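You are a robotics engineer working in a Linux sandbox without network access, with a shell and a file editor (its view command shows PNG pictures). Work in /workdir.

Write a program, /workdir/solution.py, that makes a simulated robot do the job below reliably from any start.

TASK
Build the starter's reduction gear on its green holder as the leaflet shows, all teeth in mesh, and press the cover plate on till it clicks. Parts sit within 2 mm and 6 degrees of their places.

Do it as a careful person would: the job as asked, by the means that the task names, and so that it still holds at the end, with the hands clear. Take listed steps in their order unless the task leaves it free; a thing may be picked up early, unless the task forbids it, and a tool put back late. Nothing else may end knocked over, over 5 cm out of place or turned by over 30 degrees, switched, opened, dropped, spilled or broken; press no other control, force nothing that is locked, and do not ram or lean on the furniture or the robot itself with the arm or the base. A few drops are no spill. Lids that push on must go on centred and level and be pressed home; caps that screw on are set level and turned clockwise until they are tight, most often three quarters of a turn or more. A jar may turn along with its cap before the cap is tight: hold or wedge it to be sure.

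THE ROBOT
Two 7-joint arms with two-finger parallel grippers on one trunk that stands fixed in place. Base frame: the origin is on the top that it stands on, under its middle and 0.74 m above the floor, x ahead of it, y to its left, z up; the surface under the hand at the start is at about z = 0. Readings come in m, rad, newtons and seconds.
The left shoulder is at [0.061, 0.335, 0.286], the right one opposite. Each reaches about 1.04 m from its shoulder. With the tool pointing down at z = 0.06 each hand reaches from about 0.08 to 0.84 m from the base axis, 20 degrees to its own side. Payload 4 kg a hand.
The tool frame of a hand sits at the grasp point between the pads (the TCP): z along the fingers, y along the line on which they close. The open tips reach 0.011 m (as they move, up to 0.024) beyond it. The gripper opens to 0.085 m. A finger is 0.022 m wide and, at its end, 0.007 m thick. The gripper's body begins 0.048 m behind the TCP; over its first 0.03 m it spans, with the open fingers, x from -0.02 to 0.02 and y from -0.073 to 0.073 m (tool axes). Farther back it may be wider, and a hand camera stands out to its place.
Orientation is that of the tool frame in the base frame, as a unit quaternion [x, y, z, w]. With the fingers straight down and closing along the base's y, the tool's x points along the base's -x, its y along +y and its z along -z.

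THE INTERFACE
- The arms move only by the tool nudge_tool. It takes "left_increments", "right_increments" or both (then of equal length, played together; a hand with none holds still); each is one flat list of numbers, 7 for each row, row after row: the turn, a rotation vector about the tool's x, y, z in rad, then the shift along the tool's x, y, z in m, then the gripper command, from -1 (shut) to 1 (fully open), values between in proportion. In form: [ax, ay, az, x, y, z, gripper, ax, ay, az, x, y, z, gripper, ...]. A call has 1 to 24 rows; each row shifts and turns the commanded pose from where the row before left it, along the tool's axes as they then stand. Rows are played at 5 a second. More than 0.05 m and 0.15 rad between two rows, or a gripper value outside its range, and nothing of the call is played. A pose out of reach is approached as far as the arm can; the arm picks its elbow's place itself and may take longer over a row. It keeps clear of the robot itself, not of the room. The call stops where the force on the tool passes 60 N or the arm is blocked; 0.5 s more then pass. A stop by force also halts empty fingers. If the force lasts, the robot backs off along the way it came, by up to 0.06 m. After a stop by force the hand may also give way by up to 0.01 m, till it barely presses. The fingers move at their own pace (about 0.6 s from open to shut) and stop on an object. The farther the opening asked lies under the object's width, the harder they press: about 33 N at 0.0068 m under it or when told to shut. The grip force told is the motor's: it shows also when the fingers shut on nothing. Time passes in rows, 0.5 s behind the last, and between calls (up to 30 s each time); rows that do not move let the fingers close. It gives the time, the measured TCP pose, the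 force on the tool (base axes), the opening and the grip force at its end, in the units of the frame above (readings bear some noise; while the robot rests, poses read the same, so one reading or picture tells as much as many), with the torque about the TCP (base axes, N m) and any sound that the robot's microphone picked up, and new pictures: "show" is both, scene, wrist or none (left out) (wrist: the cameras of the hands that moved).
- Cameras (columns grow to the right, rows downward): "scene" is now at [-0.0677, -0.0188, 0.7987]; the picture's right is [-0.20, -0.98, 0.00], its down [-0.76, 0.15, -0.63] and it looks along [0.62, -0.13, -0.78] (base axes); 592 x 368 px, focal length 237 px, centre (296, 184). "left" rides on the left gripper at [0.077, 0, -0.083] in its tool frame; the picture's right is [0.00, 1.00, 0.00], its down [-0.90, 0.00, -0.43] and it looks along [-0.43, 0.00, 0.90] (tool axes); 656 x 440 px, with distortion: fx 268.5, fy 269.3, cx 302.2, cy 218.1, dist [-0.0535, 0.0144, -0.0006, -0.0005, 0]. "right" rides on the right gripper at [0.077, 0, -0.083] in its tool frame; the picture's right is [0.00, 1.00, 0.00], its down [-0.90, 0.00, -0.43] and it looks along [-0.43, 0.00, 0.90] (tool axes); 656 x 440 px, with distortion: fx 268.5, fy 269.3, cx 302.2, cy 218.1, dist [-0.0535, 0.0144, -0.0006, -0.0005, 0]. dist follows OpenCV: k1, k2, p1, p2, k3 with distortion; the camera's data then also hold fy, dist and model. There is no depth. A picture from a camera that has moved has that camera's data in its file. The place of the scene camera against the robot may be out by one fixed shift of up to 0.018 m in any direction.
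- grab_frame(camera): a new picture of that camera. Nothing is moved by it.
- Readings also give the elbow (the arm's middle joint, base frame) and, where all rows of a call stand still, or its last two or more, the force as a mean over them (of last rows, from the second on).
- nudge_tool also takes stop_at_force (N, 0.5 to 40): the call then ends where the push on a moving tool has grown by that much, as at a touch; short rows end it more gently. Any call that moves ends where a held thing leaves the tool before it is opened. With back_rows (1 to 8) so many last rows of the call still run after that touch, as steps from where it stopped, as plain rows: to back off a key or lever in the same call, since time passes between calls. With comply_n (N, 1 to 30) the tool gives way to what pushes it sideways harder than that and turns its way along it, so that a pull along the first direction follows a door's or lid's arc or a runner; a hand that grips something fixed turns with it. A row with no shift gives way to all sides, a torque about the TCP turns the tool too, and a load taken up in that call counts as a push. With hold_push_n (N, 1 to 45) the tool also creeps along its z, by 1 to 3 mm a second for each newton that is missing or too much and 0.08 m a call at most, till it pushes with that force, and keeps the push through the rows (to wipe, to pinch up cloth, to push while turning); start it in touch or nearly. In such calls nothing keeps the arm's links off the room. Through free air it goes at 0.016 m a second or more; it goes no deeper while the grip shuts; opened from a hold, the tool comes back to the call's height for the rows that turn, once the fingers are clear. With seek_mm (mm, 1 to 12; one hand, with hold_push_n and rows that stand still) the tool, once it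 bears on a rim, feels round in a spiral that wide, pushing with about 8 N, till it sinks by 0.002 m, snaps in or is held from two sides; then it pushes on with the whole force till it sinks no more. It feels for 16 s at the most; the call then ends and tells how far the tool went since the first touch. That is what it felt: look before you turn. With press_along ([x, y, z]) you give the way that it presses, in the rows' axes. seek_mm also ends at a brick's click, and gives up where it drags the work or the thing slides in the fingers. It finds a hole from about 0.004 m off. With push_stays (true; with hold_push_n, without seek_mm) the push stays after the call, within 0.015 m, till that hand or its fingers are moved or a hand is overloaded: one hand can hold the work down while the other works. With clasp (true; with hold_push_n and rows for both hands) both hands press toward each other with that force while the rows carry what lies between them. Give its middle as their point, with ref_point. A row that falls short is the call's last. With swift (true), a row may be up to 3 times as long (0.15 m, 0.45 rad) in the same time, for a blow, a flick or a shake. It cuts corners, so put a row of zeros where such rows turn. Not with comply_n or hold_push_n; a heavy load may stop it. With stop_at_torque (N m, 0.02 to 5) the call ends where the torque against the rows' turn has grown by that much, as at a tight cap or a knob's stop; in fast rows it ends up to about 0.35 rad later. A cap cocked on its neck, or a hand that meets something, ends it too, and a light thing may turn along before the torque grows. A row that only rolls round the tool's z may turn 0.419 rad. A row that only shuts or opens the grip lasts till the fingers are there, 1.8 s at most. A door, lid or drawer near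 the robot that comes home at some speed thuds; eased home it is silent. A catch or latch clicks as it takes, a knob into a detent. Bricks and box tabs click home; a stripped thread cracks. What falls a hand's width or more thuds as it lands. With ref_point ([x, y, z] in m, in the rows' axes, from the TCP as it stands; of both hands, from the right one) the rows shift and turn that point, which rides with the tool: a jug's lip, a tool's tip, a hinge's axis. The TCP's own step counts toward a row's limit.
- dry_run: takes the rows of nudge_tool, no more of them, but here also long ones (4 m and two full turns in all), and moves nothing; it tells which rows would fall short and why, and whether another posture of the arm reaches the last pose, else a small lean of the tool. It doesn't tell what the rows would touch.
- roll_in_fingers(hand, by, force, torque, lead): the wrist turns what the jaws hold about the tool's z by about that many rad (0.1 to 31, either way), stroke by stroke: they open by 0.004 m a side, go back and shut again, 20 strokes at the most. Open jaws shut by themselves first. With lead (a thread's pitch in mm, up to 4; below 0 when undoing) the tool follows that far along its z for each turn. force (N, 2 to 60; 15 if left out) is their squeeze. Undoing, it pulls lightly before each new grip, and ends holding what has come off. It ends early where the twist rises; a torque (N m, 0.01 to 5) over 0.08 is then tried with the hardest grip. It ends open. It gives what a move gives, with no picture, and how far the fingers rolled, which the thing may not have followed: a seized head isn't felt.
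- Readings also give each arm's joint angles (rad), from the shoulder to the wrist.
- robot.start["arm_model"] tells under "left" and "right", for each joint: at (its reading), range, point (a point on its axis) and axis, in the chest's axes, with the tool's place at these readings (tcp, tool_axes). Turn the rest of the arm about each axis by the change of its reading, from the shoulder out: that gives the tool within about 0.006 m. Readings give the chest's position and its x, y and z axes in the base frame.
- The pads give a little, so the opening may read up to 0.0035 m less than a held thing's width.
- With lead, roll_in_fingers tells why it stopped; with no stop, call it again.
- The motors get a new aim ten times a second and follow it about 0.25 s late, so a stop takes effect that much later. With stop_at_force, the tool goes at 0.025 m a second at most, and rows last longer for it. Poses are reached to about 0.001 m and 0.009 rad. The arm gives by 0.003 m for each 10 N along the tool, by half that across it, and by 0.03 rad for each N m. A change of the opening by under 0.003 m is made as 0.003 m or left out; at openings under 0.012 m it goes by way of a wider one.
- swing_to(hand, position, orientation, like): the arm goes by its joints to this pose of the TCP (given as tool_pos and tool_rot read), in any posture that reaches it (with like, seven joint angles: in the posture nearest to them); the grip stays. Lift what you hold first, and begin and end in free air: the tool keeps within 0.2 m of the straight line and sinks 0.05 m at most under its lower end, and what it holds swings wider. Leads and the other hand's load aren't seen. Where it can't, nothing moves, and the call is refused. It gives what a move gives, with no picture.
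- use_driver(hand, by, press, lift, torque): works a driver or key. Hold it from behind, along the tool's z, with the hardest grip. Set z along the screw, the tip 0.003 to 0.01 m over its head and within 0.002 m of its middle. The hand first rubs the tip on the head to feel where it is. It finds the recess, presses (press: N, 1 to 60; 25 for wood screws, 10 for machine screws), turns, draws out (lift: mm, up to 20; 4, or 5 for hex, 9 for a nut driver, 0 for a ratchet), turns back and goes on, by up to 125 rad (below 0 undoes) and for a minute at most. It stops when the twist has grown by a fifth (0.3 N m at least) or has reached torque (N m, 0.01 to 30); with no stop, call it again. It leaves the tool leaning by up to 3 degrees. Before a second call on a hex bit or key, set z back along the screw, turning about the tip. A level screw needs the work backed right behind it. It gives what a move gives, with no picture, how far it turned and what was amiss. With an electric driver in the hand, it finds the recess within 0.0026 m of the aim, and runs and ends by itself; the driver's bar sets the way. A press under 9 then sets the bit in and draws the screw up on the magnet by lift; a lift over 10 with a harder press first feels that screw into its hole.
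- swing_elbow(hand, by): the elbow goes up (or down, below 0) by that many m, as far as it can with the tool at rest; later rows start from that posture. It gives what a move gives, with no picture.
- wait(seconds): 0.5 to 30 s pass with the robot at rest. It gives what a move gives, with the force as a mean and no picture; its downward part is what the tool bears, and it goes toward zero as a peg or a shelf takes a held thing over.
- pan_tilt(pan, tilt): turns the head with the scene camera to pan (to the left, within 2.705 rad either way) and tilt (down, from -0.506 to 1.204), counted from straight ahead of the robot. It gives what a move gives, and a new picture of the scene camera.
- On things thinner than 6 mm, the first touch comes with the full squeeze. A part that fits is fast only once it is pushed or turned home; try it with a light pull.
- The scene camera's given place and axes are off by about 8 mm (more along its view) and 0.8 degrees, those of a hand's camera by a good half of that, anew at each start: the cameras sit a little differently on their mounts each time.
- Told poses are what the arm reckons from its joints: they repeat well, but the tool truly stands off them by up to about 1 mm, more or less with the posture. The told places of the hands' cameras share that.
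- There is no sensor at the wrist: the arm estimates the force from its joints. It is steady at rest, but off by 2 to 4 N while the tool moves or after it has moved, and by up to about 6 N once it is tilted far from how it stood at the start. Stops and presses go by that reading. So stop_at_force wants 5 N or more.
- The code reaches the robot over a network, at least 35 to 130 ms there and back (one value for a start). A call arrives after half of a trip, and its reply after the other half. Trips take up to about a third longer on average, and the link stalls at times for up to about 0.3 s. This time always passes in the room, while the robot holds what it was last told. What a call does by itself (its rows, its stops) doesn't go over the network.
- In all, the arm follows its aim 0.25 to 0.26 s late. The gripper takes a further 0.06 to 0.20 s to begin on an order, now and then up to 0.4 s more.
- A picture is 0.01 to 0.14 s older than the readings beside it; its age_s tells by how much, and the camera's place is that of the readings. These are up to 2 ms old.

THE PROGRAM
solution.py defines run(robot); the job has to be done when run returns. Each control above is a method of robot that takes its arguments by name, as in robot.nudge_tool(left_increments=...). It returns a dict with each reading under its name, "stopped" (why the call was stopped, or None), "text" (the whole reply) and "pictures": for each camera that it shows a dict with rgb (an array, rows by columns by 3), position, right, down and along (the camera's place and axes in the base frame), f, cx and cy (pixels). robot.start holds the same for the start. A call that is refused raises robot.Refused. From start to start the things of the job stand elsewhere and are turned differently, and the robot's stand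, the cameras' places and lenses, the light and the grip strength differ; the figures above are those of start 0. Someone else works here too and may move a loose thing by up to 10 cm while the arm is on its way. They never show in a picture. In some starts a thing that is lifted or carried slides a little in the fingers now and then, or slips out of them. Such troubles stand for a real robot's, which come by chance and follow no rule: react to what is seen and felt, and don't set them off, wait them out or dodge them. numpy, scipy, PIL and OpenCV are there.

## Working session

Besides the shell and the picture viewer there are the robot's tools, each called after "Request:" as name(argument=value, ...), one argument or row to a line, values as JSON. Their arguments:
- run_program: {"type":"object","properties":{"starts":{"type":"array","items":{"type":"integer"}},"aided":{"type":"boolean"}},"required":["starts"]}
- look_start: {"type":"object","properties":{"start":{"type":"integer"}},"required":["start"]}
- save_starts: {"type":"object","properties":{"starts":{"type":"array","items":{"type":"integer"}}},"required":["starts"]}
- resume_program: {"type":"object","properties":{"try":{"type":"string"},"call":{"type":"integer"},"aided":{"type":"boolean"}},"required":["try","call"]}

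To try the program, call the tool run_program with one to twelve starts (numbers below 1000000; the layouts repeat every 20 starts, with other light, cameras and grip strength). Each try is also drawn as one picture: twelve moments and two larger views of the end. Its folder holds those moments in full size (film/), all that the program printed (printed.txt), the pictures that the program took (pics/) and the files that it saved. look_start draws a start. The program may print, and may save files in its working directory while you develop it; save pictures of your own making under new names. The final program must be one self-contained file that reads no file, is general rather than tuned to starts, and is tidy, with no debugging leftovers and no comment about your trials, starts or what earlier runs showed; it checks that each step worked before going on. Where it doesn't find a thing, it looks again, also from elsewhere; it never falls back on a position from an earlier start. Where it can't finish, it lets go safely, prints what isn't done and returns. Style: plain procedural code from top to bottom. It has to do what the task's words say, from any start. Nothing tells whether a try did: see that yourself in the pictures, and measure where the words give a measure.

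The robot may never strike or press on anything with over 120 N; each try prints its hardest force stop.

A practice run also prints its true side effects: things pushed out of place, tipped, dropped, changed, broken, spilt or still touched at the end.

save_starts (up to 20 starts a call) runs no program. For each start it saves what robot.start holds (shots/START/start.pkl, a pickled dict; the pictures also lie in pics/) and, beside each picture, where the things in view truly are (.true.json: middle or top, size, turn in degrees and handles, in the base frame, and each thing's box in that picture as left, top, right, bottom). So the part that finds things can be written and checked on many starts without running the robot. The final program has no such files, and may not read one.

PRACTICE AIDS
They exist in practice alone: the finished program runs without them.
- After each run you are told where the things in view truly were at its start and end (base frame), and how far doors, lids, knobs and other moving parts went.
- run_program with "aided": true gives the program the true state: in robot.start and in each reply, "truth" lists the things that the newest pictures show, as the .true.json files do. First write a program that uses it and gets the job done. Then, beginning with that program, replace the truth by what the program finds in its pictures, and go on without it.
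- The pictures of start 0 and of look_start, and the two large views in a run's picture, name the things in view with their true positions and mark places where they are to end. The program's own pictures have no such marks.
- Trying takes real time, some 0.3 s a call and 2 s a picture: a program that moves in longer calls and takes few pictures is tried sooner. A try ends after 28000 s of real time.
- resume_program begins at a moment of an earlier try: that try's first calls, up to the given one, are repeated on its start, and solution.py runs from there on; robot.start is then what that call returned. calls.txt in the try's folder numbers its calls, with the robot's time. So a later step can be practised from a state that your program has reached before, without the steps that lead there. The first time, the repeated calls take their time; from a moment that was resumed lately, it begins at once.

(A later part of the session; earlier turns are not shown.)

```bash
cd /workdir; ls; cat resume.txt; cat stop.txt; wc -l src/*.py dev/*.py
```

```text
ba.py
base0.py
build.sh
cal0.pkl
cal1_0.02.pkl
cal1_1e-06.pkl
cs.py
dev
drops.pkl
dv.py
ed1.py
ed2.py
ed3.py
ed4.py
ex
lay.py
lg.sh
lib.py
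located.pkl
located_all.pkl
located_none.pkl
m1.py
m2.py
m3.py
m4.py
m5.py
m6.py
m7.py
mk.sh
mod.py
o1.txt
o2.txt
off.py
pics
pr.sh
resume.txt
rs.py
rs.sh
runs
sheet.py
shots
solution.py
src
src_029
src_032
start0
stop.txt
sub.py
t1.py
t10.py
t11.py
t12.py
t13.py
t14.py
t15.py
t16.py
t17.py
t18.py
t2.py
t20.py
t21.py
t22.py
t23.py
t24.py
t25.py
t26.py
t27.py
t28.py
t29.py
t3.py
t30.py
t31.py
t4.py
t5.py
t6.py
t7.py
t8.py
t9.py
tab.py
xb.py
xv.py
277.1 /workdir/runs/031_start11/state0139.pkl 113 115 117
166.8 /workdir/runs/031_start1/state0076.pkl about 314 -175
247.7 /workdir/runs/031_start18/state0120.pkl about 166 -111
   26 src/10_head.py
  146 src/15_shapes.py
  150 src/17_parts.py
  152 src/20_motion.py
  176 src/30_vision.py
   95 src/35_room.py
   50 src/40_holder.py
  177 src/45_search.py
  128 src/47_askew.py
  127 src/50_survey.py
  243 src/60_pick.py
  180 src/70_seat.py
   26 src/90_run.py
   21 dev/drops.py
    6 dev/inhand.py
   81 dev/log.py
   44 dev/ongear.py
   16 dev/resume.py
    6 dev/stop.py
   31 dev/survey.py
 1881 total
```

```bash
cd /workdir; cat src/10_head.py src/15_shapes.py src/17_parts.py src/20_motion.py
```

```text
"""Builds the starter's reduction gear on its green holder and presses the cover plate on.

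Lengths are in mm and angles in rad. A hand's pose is (x, y, z, yaw, pitch, roll); at zero
angles the fingers point down and close along y, and the camera rides on the -x side.
"""
import functools
import itertools
import math

import cv2
import numpy as np
from scipy.optimize import least_squares
from scipy.spatial.transform import Rotation

TURN = 2 * math.pi
HANDS = ('left', 'right')
SIDE = {'left': 1, 'right': -1}
OTHER = {'left': 'right', 'right': 'left'}
SHOULDER = {'left': np.array([61.0, 335.0]), 'right': np.array([61.0, -335.0])}
FINGERS_DOWN = np.diag([-1.0, 1.0, -1.0])
OPEN = 85.0
SKY = 135.0  # everything on the table but the leaflet is lower than this

state = {}


# ---------------------------------------------------------------- shapes
# An outline is a list of points on visible edges, each with the edge's direction.

def polar(radius, angle):
    return radius * np.array([math.cos(angle), math.sin(angle)])


def nearest(angle, to, period=TURN):
    return angle + period * round((to - angle) / period)


def arc(radius, z, count, centre=(0, 0), start=0.0, end=TURN):
    a = start + (np.arange(count) + 0.5) / count * (end - start)
    return np.c_[centre[0] + radius * np.cos(a), centre[1] + radius * np.sin(a), np.full(count, z),
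                 -np.sin(a), np.cos(a), np.zeros(count)]


def spokes(radius, z, count):
    return arc(radius, z, count)[:, [0, 1, 2, 4, 3, 5]] * [1, 1, 1, 1, -1, 1]


def edge(a, b, count):
    a, b = np.array(a, float), np.array(b, float)
    share = (np.arange(count)[:, None] + 0.5) / count
    return np.c_[a + share * (b - a), np.tile((b - a) / np.linalg.norm(b - a), (count, 1))]


def oblong(x0, x1, half, z, count, corner):
    return np.vstack([edge((x, corner - half, z), (x, half - corner, z), count) for x in (x0, x1)]
                     + [edge((x0 + corner, y, z), (x1 - corner, y, z), count) for y in (-half, half)])


def frame(place):
    """The matrix of a shift by (x, y, z) and a turn by (yaw, pitch, roll); left out angles are zero."""
    matrix = np.eye(4)
    matrix[:3, :3] = Rotation.from_euler('ZYX', np.r_[place[3:], 0, 0, 0][:3]).as_matrix()
    matrix[:3, 3] = place[:3]
    return matrix


def place_of(matrix):
    return np.r_[matrix[:3, 3], Rotation.from_matrix(matrix[:3, :3]).as_euler('ZYX')]


def moved(points, matrix):
    return points @ matrix[:3, :3].T + matrix[:3, 3]


def placed(outline, place):
    matrix = frame(place)
    return np.c_[moved(outline[:, :3], matrix), outline[:, 3:] @ matrix[:3, :3].T]


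def turned(outline, yaw):
    return placed(outline, [0, 0, 0, yaw])


def walls(outline, bottom=0, step=6):
    """Points on the upright faces that go down from the outline."""
    return np.array([(x, y, z) for x, y, top in outline[:, :3]
                     for z in np.linspace(bottom, top, math.ceil((top - bottom) / step) + 1)])


def mirrored(*pieces):
    outline = np.vstack(pieces)
    return np.vstack([outline, outline * [1, -1, 1, 1, -1, 1]])


def threefold(*pieces):
    return np.vstack([turned(np.vstack(pieces), k * TURN / 3) for k in range(3)])


# A solid is a list of tubes and boxes. A tube's corners are in (radius, nothing, height).

def tube(inner, outer, low, high, centre=(0, 0), teeth=None):
    return {'round': True, 'corners': np.array([[inner, -1, low], [outer, 1, high]]), 'place': (*centre, 0), 'teeth': teeth}


def box(low, high, yaw=0.0):
    return {'round': False, 'corners': np.array([low, high]), 'place': (0, 0, 0, yaw)}


def inside(solid, points):
    within = False
    for piece in solid:
        own = moved(points, np.linalg.inv(frame(piece['place'])))
        if piece['round']:
            own[..., 0], own[..., 1] = np.hypot(own[..., 0], own[..., 1]), 0
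        within = within | ((own >= piece['corners'][0]) & (own <= piece['corners'][1])).all(axis=-1)
    return within


def filled(solid, step=7):
    """Points all through the solid."""
    points = []
    for piece in solid:
        xs, ys, zs = (np.linspace(a, b, math.ceil((b - a) / step) + 1) for a, b in piece['corners'].T)
        if piece['round']:
            own = np.vstack([arc(radius, z, math.ceil(TURN * radius / (2.2 if z == zs[-1] else step)))[:, :3]
                             for radius in xs for z in zs])
        else:
            own = np.array([(x, y, z) for x in xs for y in ys for z in zs])
        points.append(moved(own, frame(piece['place'])))
    return np.vstack(points)


def sharp_edges(solid, step):
    """The outline of all the solid's edges, without the seams between its pieces, and of its teeth."""
    lines, teeth = [], []
    for piece in solid:
        (x0, y0, z0), (x1, y1, z1) = piece['corners']
        if piece['round']:
            own = [arc(radius, z, math.ceil(TURN * radius / step)) for radius in {x0, x1} - {piece['teeth']} for z in (z0, z1)]
            for radius in {x0, x1} & {piece['teeth']}:
                count, out = math.ceil(2.5 * radius / step), 1 if radius == x1 else -1
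                teeth += [spokes(radius - 1.3 * out, z, count) for z in (z0, z1)]
                teeth += [edge((x, y, z0), (x, y, z1), 2) for x, y in arc(radius, 0, count)[:, :2]]
        else:
            corners = [np.array([x, y, z]) for x in (x0, x1) for y in (y0, y1) for z in (z0, z1)]
            own = [edge(a, b, math.ceil(max(b - a) / step)) for a, b in itertools.combinations(corners, 2)
                   if np.count_nonzero(b - a) == 1]
        lines.append(placed(np.vstack(own), piece['place']))
    lines = np.vstack(lines)
    u = np.cross(lines[:, 3:], [0.3, 0.5, 0.8])
    v = np.cross(lines[:, 3:], u)
    buried = sum(inside(solid, lines[:, :3] + x * u + y * v) for x, y in arc(0.3, 0, 8)[:, :2])
    return np.vstack([lines[buried % 4 > 0], *teeth])


def gripper_boxes(width):
    """Boxes (low corner, high corner) round the fingers, their links, the camera and the wrist, in tool axes."""
    tip, half = tip_reach(width), width / 2
    return np.array([[[-11.5, half, tip - 38], [11.5, half + 8, tip]],
                     [[-11.5, -half - 8, tip - 38], [11.5, -half, tip]],
                     [[-20, -half - 32, tip - 60], [20, half + 32, tip - 38]],
                     [[-20, -73, -100], [20, 73, tip - 60]],
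                     [[-57, -45, -175], [100, 45, -82]],
                     [[-60, -60, -330], [60, 60, -175]]])


HOLDER = np.vstack([oblong(-50, 75, 60, 6, 16, 4), arc(30, 62, 48), arc(16.25, 60.3, 32)])
FINGERS = mirrored(edge((-11, 42.8, -21), (-11, 42.8, 7), 10), edge((-8, 42.8, 12.1), (8, 42.8, 12.1), 8),
                   edge((11, 44.25, -24), (11, 44.25, 8), 10), edge((11, 49.44, -24), (11, 49.44, 8), 10),
                   edge((11, 45.2, -25.5), (11, 48.4, -25.5), 5), edge((11, 45.2, 8.5), (11, 48.4, 8.5), 5))


# ---------------------------------------------------------------- the parts
# A tint is a range of (warmth, greenness, lightness), each counted from that of the table.

GREY = (-0.8, -0.1, -0.25), (-0.17, 0.08, 2.0)
DARK = (-0.8, -0.1, -3.0), (-0.08, 0.08, -0.2)
METAL = DARK[0], GREY[1]
BROWN = (0.08, -0.02, -0.6), (0.9, 0.14, 1.0)
WOOD = (-0.14, -0.06, -1.2), (0.4, 0.09, 0.7)
GREEN = (-1.6, 0.15, -2.5), (-0.1, 1.2, 0.8)
YELLOW = (-0.35, 0.07, -0.2), (0.9, 0.35, 2.0)

POCKET = mirrored(edge((47.3, 0, 44), (47.3, 6.6, 44), 3), edge((51.05, 0, 44), (51.05, 9, 44), 4),
                  edge((39.6, 8.3, 44), (46.3, 8.3, 44), 3), edge((42, 12.14, 44), (49, 12.14, 44), 4),
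                  arc(42.05, 44, 12, start=0.33, end=TURN / 6), arc(35.4, 44, 12, start=0.16, end=TURN / 6))
CASE_RIM = turned(threefold(POCKET), TURN / 2)
EAR = np.vstack([arc(3.8, 22, 14, (56, 0)), arc(9, 22, 16, (56, 0), -1.3, 1.3),
                 mirrored(edge((49, 10.8, 22), (58, 8.8, 22), 6))])
RING = threefold(mirrored(arc(35, 14, 14, start=0.14, end=TURN / 6), edge((36, 3, 14), (45, 3, 14), 7),
                          edge((46, 0, 14), (46, 2, 14), 2)))
BUSH = np.vstack([arc(5.5, 11.5, 28), arc(3.2, 12, 16)])
BLOCK = np.vstack([oblong(-64.5, 64.5, 29.5, 63, 50, 3), arc(7, 63, 25, (40, 0)), arc(7, 63, 25, (-40, 0))])
PIN = arc(2.4, 80, 12, (18.75, 0))
THIRDS = np.arange(3) * TURN / 3

# The parts, in the axes in which they stand at the start.
SOLID = {'case': [tube(35.4, 42, 16, 44), tube(7, 42, 16, 22), tube(11, 16, 0, 17), box((40, -9.5, 16), (64, 9.5, 22)),
                  *(box((40, -12, 16), (51, 12, 44), yaw + TURN / 2) for yaw in THIRDS)],
         'carrier': [tube(0, 6, 0, 61), tube(0, 26, 60, 66), *(tube(0, 3, 65, 80, polar(18.75, yaw)) for yaw in THIRDS)],
         'damper': [box((-4, -8, 0), (4, 8, 4)), box((-4, 3, 0), (4, 8, 14)), box((-4, -8, 0), (4, -3, 14))],
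         'ring': [tube(28.9, 35, 0, 14, teeth=28.9), *(box((34, -3, 4), (46, 3, 14), yaw) for yaw in THIRDS)],
         'bush': [tube(3, 5.4, 0, 12)],
         'planet': [tube(5.4, 12.3, 0, 12, teeth=12.3)],
         'sun': [tube(0, 3, 59, 64), tube(0, 8.8, 63, 76, teeth=8.8), tube(0, 6, 75, 101)],
         'cover': [tube(8, 42, 0, 3), tube(8, 16, 0, 13)]}

# Points on and in each thing.
BODY = {**{kind: filled(solid) for kind, solid in SOLID.items()},
        'block': walls(BLOCK[::2]),
        'holder': walls(np.vstack([oblong(-50, 75, 60, 8, 18, 0), arc(30, 62, 30), arc(6, 80, 6, (56, 0))])),
        'leaflet': np.array([(0.7 * z, y, z) for y in range(-220, 221, 11) for z in range(0, 271, 9)]),
        'robot': walls(np.vstack([arc(56, 30, 36, (-8, 0)), arc(40, 700, 20, (-20, 0)),
                                  *(arc(46, 330, 24, SHOULDER[hand]) for hand in HANDS)]), step=15),
        'wall': np.array([(400, y, z) for y in range(-900, 901, 36) for z in range(0, 750, 36)])}

# Edges that a picture of the gear shows only when the part is at home.
MARKS = {'case': CASE_RIM, 'carrier': arc(25.6, 66, 60), 'damper': mirrored(edge((-2.5, 3.6, 13), (2.5, 3.6, 13), 8)),
         'ring': spokes(30, 13.5, 100), 'bush': arc(5.5, 11.5, 28), 'planet': spokes(11, 11.5, 50),
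         'sun': arc(5.5, 101, 36), 'cover': arc(16, 13, 40)}

# In the order of the leaflet. count: how many there are; seat: the height of the part's axes when it is home;
# entry: how far above that it first meets the others; drop: how far above it is let go, at the least;
# lean: how far the hand may lean to put it in; top, tips, press: where, how far open and with which forces
# the fingers press it home.
PARTS = {kind: dict(zip(('count', 'seat', 'entry', 'drop', 'lean', 'top', 'tips', 'press'), row)) for kind, *row in (
    ('case', 1, 48, 18, 1.5, 0.05, 92, 70, (12, 25)),
    ('carrier', 1, 11, 60, 20, 0.95, 77, 0, (15,)),
    ('damper', 3, 78, 14, 4, 0.05, 92, 0, (15,)),
    ('ring', 1, 78, 14, 4, 0.05, 92, 58, (15,)),
    ('bush', 3, 77, 14, 4, 0.05, 91.5, 0, (15,)),
    ('planet', 3, 77, 15, 4, 0.05, 91.5, 0, (15,)),
    ('sun', 1, 14, 13, 5.5, 0.95, 115, 0, (15,)),
    ('cover', 1, 92, 24, 5, 0.05, 105, 18, (15, 25, 35, 45)))}
RIM = 92.0  # the height of the case's rim on the holder


def form(kind, outline, period, tint, level, face, around, grips, origin=(0, 0, 0), tilt=0.0):
    """One way in which a thing rests, in axes that stand level on the table.

    period: the turn after which it looks the same; level, face, around: the height and the radii at which its tint
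    is, and is not, to be seen; grips: (x, y, z, yaw, width, bite, roll), where and how wide the fingers take it and how
    far their tips reach beyond; origin: the place of the axes in which it stands; tilt: how far it may lean.
    """
    return {'kind': kind, 'outline': np.vstack(outline), 'period': period, 'tint': tint, 'level': level, 'face': face,
            'around': around, 'grips': grips, 'origin': origin, 'tilt': tilt}


def all_round(z, width, bite, count=18):
    return [(0, 0, z, k * TURN / count, width, bite, 0) for k in range(count)]


def sides(x, z, width, bite):
    return [(x, 0, z, yaw, width, bite, 0) for yaw in (0, TURN / 2)]


def ends(x, z, width, bite):
    return [(x, 0, z, yaw, width, bite, 0) for yaw in (TURN / 4, -TURN / 4)]


WALL_GRIPS = [(*polar(37.8, k * TURN / 3 + by), 44, k * TURN / 3 + by + side * TURN / 4, 8.0, 11, 0)
              for k in range(3) for by in (-0.3, 0, 0.3) for side in (-1, 1)]
CARRIER_LIES = (-49, 0, 5.7, 0, 1.25)
# A damper with its slot out of sight rests on its head or on an end. A quarter turn lays either of them flat.
BLANK_DAMPER = form('damper', [oblong(-4, 4, 7.5, 15, 8, 0.8)], TURN / 2, DARK, 13, (1, 3), 15,
                    sides(0, 14, 15.2, 6.5) + ends(0, 14, 8.2, 6.5), (0, 0, 14.5, 0, 0, TURN / 2))
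FORMS = [
    form('case', [CASE_RIM, EAR, arc(14, 22, 30)], TURN, GREY, 44, (24, 38.5), 70, WALL_GRIPS),
    form('carrier', [arc(25.6, 66, 70), arc(3.3, 66, 12), threefold(PIN)], TURN / 3, GREY, 66, (10, 22), 36,
         all_round(63, 51.6, 4.5), tilt=0.1),
    form('carrier', [mirrored(edge((-47, 6, 6.3), (2, 6, 22.5), 14)), edge((-49.5, -4, 11), (-49.5, 4, 11), 6),
                     placed(np.vstack([arc(25.7, 60, 24, start=1.4, end=4.9), arc(25.7, 66, 44),
                                       mirrored(edge((0, 26, 60.5), (0, 26, 65.5), 9))]), CARRIER_LIES)],
         TURN, GREY, 22, (1, 4), 62, sides(10.8, 25.6, 51.6, 8), CARRIER_LIES),
    form('damper', [oblong(-4, 4, 8, 14, 8, 0.8)], TURN / 2, DARK, 12, (1, 3), 15,
         ends(0, 14, 8.2, 5.5) + sides(0, 14, 16.2, 5.5)),
    form('damper', [mirrored(edge((-7, 0, 8), (-7, 7, 8), 5), edge((-6, 8, 8), (6, 8, 8), 8),
                             edge((-2, 3, 8), (5, 3, 8), 6), edge((7, 4.5, 8), (7, 7.5, 8), 3),
                             edge((-3, 0, 8), (-3, 2, 8), 2))],
         TURN, DARK, 7, (5.5,), 16, sides(0, 8, 16.2, 5) + ends(0, 8, 14.2, 5), (-7, 0, 4, 0, TURN / 4)),
    BLANK_DAMPER,
    form('ring', [RING], TURN / 3, GREY, 14, (32,), 19, all_round(14, 70.3, 5.5, 6)),
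    form('bush', [arc(5.2, 11.5, 28), arc(2.7, 12, 16)], 0, BROWN, 11, (4.4,), 10, all_round(12, 11.0, 4.8)),
    form('bush', [mirrored(edge((-5, 5.2, 5.5), (5, 5.2, 5.5), 10), edge((-6, 0, 10), (-6, 4, 10), 4),
                           edge((6, 0, 10), (6, 4, 10), 4))],
         TURN / 2, BROWN, 8, (2, 4), 13, sides(1, 8, 11.0, 5) + ends(0, 8, 12.0, 4), (-6, 0, 5.5, 0, TURN / 4)),
    form('planet', [arc(5.25, 12, 36)], 0, GREY, 12, (7.5, 9.5), 18, all_round(12, 24.3, 4.8)),
    form('planet', [mirrored(edge((-4, 12.3, 12.3), (4, 12.3, 12.3), 6), edge((-6, 0, 22), (-6, 10, 19), 9),
                             edge((6, 0, 22), (6, 10, 19), 9))],
         TURN / 2, METAL, 20, (2, 4.5), 19, sides(3, 13, 24.3, 3) + ends(0, 20, 12.0, 5), (-6, 0, 12.3, 0, TURN / 4)),
    form('sun', [arc(4.4, 101, 24), arc(6, 100, 36)], 0, GREY, 101, (2, 4), 15, all_round(101, 11.7, 16)),
    form('sun', [mirrored(edge((-2, 5.4, 8.2), (19, 5.4, 6), 14), edge((-16, 8.3, 9.7), (-5, 8.3, 8.5), 8),
                          edge((-3.2, 0, 16), (-3.2, 6, 14), 4),
                          edge((-16.5, 3.5, 15), (-16.5, 8, 13), 4), edge((21.4, 0, 11), (21.4, 3.5, 10), 4))],
         TURN, METAL, 12, (2, 4), 28, sides(9, 8.5, 11.7, 5) + ends(0.4, 8.5, 42.0, 4), (-79.6, 0, 16.3, 0, 1.675)),
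    form('cover', [arc(42, 3, 80), arc(8, 13, 24)], 0, YELLOW, 4, (22, 36), 50, all_round(13, 32.0, 7.5))]
STANDING = {shape['kind']: shape for shape in reversed(FORMS)}


def across(width, low, high, radius=0):
    strip = np.array([(radius, y * min(width / 6, 4), z) for y in (-1, 0, 1) for z in np.linspace(low, high, 9)])
    return [(moved(strip, frame([0, 0, 0, yaw])), (*polar(1, yaw), 0), width)
            for yaw in np.arange(0, TURN if radius else TURN / 2, TURN / 36)]


def flats(width, way, outline):
    return [(outline[:, :3], way, width)]


# Where a part can be taken in any attitude: points half way between the pads, the line of closing, and the width.
PINCHES = {'case': across(32, 0, 12) + across(8, 34, 44, 37.8),
           'carrier': across(11.7, 25, 45) + across(51.6, 60, 66),
           'damper': flats(8.2, (1, 0, 0), placed(oblong(-7, 7, 8, 0, 6, 0), [0, 0, 7, 0, TURN / 4]))
           + flats(16.2, (0, 1, 0), placed(oblong(-4, 4, 7, 0, 6, 0), [0, 0, 7, 0, 0, TURN / 4]))
           + flats(14.2, (0, 0, 1), oblong(-4, 4, 8, 7, 6, 0)),
           'ring': across(70.3, 0, 14) + across(6.3, 0, 14, 32) + flats(14, (0, 0, 1), arc(34, 7, 36)),
           'bush': across(11, 0, 12) + flats(12, (0, 0, 1), arc(5.5, 6, 24)),
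           'planet': across(24.3, 0, 12) + across(7.6, 0, 12, 8.5) + flats(12, (0, 0, 1), arc(12, 6, 24)),
           'sun': across(11.7, 82, 98),
           'cover': across(32, 4, 13) + across(84, 0, 3)}


# ---------------------------------------------------------------- moving the hands

def pose(x, y, z, yaw=0.0, pitch=0.0, roll=0.0):
    return np.array([x, y, z, yaw, pitch, roll], float)


def axes_of(q):
    return Rotation.from_euler('ZYX', q[3:]).as_matrix() @ FINGERS_DOWN


def raised(q, by):
    return q + pose(0, 0, by)


def at_height(q, z):
    return raised(q, z - q[2])


def tip_reach(width):
    """How far the finger tips stand beyond the grasp point at this opening."""
    return math.sqrt(57.5 ** 2 - (37 - (OPEN - width) / 2) ** 2) - 33


def middle_yaw(hand, xy):
    """The yaw at which the wrist is half way through its range."""
    x, y = xy[:2] - SHOULDER[hand]
    return math.atan2(y, x) + SIDE[hand] * math.pi


def measured(hand):
    """The hand's pose as read, its yaw counted on through whole turns of the wrist."""
    reply = state['reply']
    turn = Rotation.from_quat(reply[hand + '_tool_rot']).as_matrix() @ FINGERS_DOWN
    q = np.r_[np.array(reply[hand + '_tool_pos']) * 1000, Rotation.from_matrix(turn).as_euler('ZYX')]
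    q[3] = nearest(q[3], middle_yaw(hand, q) - SIDE[hand] * reply[hand + '_joint angles'][6])
    return q


def opening(hand):
    return state['reply'][hand + '_width'] * 1000


def is_at(hand, q):
    return (np.abs(measured(hand) - q) < pose(2.5, 2.5, 2.5, 0.03, 0.03, 0.03)).all()


def stations(start, poses, step, turn):
    path = [start]
    for goal in poses:
        way = goal - path[-1]
        count = max(1, math.ceil(max(np.linalg.norm(way[:3]) / step, np.abs(way[3:]).sum() / turn)))
        path += list(np.linspace(path[-1], goal, count + 1)[1:])
    return path


def increments(hand, path):
    grip = float(np.clip(2 * state['width'][hand] / OPEN - 1, -1, 1))
    rows = []
    for a, b in zip(path, path[1:]):
        back = axes_of(a).T
        rows += [*Rotation.from_matrix(back @ axes_of(b)).as_rotvec(), *(back @ (b - a)[:3] / 1000), grip]
    return {hand + '_increments': [float(value) for value in rows]}


def play(hand, path, **options):
    state['reply'] = state['robot'].nudge_tool(**increments(hand, path), **options)
    state['heard'] += ' ' + str(state['reply'].get('heard', ''))
    if not is_at(OTHER[hand], state['aim'][OTHER[hand]]):
        state['aim'][OTHER[hand]] = measured(OTHER[hand])
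    return state['reply']['stopped']


def move(hand, poses, step=45.0, show='none', **options):
    """Takes the hand through the poses and tells whether it came to the last of them."""
    ahead = stations(state['aim'][hand], poses, step, 0.14)[1:]
    retries = 2
    while ahead:
        part, ahead = ahead[:23], ahead[23:]
        stopped = play(hand, [state['aim'][hand], *part, part[-1]], show='none' if ahead else show, **options)
        here = measured(hand)
        miss = here - part[-1]
        if not stopped and is_at(hand, part[-1]):
            state['aim'][hand] = part[-1] + (0.3 if np.abs(miss).max() < 1.3 else 1) * miss
            continue
        state['aim'][hand] = here
        if stopped or not retries:
            return False
        retries -= 1
        passed = int(np.argmin([np.linalg.norm((q - here) * pose(1, 1, 1, 300, 300, 300)) for q in part]))
        ahead = stations(here, part[passed:] + ahead, 45.01, 0.1401)[1:]
    return True


def ease_arm(hand):
    """Undoes what the arm's posture does as the hand moves about: the elbow sinks, or the upper arm turns over."""
    reply, joints = state['reply'], np.array(state['reply'][hand + '_joint angles'])
    unwound = np.r_[joints[:3] * [1, -1, 1] - math.copysign(math.pi, joints[2]) * np.array([1, 0, 1]), joints[3:]]
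    if state['aim'][hand][2] < SKY - 10:
        return
    if abs(joints[2]) > 1.7 and abs(joints[1]) < 0.62 and abs(unwound[0]) < 2.6:
        try:
            state['reply'] = state['robot'].swing_to(hand=hand, position=reply[hand + '_tool_pos'],
                                                     orientation=reply[hand + '_tool_rot'], like=unwound.tolist())
            state['aim'][hand] = measured(hand)
        except state['robot'].Refused:
            return
    elif 0.7 < abs(joints[2]) < 1.7 and joints[1] > 0.15:
        state['reply'] = state['robot'].swing_elbow(hand=hand, by=0.2)


def reachable(hand, poses):
    path = stations(state['aim'][hand], poses, 400.0, 1.6)
    try:
        return 'every row is in reach' in state['robot'].dry_run(**increments(hand, path))['text']
    except state['robot'].Refused:
        return False


def route(hand, start, goal, height):
    """Up to the height, across to above the goal and down to it; round the hand's own shoulder, if that is near."""
    across = np.linspace(at_height(start, max(start[2], height)), at_height(goal, max(goal[2], height)), 7)
    out = across[:, :2] - SHOULDER[hand]
    radius, bearing = np.linalg.norm(out, axis=1), np.arctan2(out[:, 1], out[:, 0])
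    if radius.min() > min(280, radius[0], radius[-1]) - 5:
        return [across[0], across[-1], goal]
    across[:, :2] = SHOULDER[hand] + [polar(*place) for place in np.linspace((radius[0], bearing[0]),
                                                                             (radius[-1], bearing[-1]), 7)]
    return [*across, goal]


def set_fingers(hand, width, show='none'):
    state['width'][hand] = width
    play(hand, [state['aim'][hand]] * 3, show=show)


def trim(hand, goal, tolerance, lead=(0, 0, 0)):
    """Steps the hand about till the point that it leads (in its own axes) reads this close to where it should be."""
    for _ in range(4):
        miss = moved(np.array(lead), frame(goal)) - moved(np.array(lead), frame(measured(hand)))
        if np.hypot(*miss[:2]) < tolerance:
            return
        aim = goal + pose(*(0.3 * miss[:2]), 0)
        move(hand, [raised(aim, 2), aim])


def bear_down(hand, force, **options):
    """Pushes straight down with this force."""
    down = axes_of(state['aim'][hand]).T @ [0, 0, -1]
    play(hand, [state['aim'][hand]] * 7, hold_push_n=force, press_along=[float(part) for part in down], **options)
    state['aim'][hand] = measured(hand)
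```

Request:
resume_program(
  try="031_start11",
  call=139,
  aided=true,
)

```text
start 11: the program crashed; ended at 565 s after 80 calls; force stops 0; side effects: none; picture: runs/033_start11/film.png
truly, at the start (base frame, m): gear case middle [0.087, 0.167, 0.022], turned 118.0 degrees; planet carrier middle [0.335, 0.354, 0.04], turned 108.0 degrees; ring gear middle [0.169, 0.029, 0.007], turned -178.0 degrees; sun gear middle [0.302, 0.127, 0.08], turned -90.0 degrees; gear damper middle [0.262, -0.111, 0.007], turned -55.0 degrees; planet bush middle [0.389, -0.247, 0.006], turned 118.0 degrees; planet gear middle [0.439, 0.172, 0.006], turned 41.0 degrees; planet bush middle [0.399, -0.126, 0.006], turned 123.0 degrees; planet gear middle [0.407, 0.105, 0.006], turned 127.0 degrees; gear damper middle [0.35, -0.087, 0.007], turned -86.0 degrees; planet bush middle [0.271, -0.19, 0.006], turned 3.0 degrees; planet gear middle [0.434, -0.257, 0.006], turned 29.0 degrees; cover plate middle [0.28, -0.323, 0.007], turned -156.0 degrees; end cover middle [0.412, 0.485, 0.024], turned -100.0 degrees; gear leaflet middle [0.581, 0.01, 0.133], turned -90.0 degrees; wooden shaft block middle [0.302, 0.167, 0.032], turned -90.0 degrees
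truly, at the end (base frame, m): gear case middle [0.314, 0.01, 0.07], turned -89.0 degrees; planet carrier middle [0.307, 0.01, 0.051], turned 107.0 degrees; ring gear middle [0.169, 0.029, 0.007], turned -178.0 degrees; sun gear middle [0.302, 0.127, 0.08], turned -90.0 degrees; gear damper middle [0.285, 0.016, 0.081], turned -167.0 degrees; planet bush middle [0.389, -0.247, 0.006], turned 118.0 degrees; planet gear middle [0.439, 0.172, 0.006], turned 41.0 degrees; planet bush middle [0.399, -0.126, 0.006], turned 123.0 degrees; planet gear middle [0.407, 0.105, 0.006], turned 127.0 degrees; gear damper middle [0.35, -0.087, 0.007], turned -86.0 degrees; planet bush middle [0.271, -0.19, 0.006], turned 3.0 degrees; planet gear middle [0.434, -0.257, 0.006], turned 29.0 degrees; cover plate middle [0.28, -0.323, 0.007], turned -156.0 degrees; wooden shaft block middle [0.302, 0.167, 0.032], turned -90.0 degrees; gear leaflet middle [0.581, 0.01, 0.133], turned -90.0 degrees; orange t-shirt middle [0.292, -0.895, 0.002], its own corners (two of the hem, then the upper outer ends) [[0.053, -1.268, 0.002], [0.55, -1.255, 0.002], [0.649, -0.703, 0.001], [-0.075, -0.722, 0.001]], the middle of its top edge [0.284, -0.581, 0.002], 100% lying open
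Traceback (most recent call last):
  File "solution.py", line 1755, in run
    try: _run(Counted(robot))
         ~~~~^^^^^^^^^^^^^^^^
  File "solution.py", line 1772, in _resume
    finish()
    ~~~~~~^^
  File "solution.py", line 1662, in finish
    while missing() and build_in(missing()[0]):
                        ~~~~~~~~^^^^^^^^^^^^^^
  File "solution.py", line 1779, in build_in
    return _bi(kind)
  File "solution.py", line 1752, in build_in
    snap(); r=_bi(k); log('BUILT',k,r,'real %.0f'%(time.time()-T0)); return r
              ~~~^^^
  File "solution.py", line 1752, in build_in
    snap(); r=_bi(k); log('BUILT',k,r,'real %.0f'%(time.time()-T0)); return r
              ~~~^^^
  File "solution.py", line 1752, in build_in
    snap(); r=_bi(k); log('BUILT',k,r,'real %.0f'%(time.time()-T0)); return r
              ~~~^^^
  File "solution.py", line 1722, in snap
    d.update(loose=[dict(t,form=ix(t['form'])) for t in state['loose']],held=state['held'] and dict(state['held'],form=ix(state['held']['form'])),calls=CALLS[0])
                                ~~^^^^^^^^^^^
RecursionError: maximum recursion depth exceeded
```

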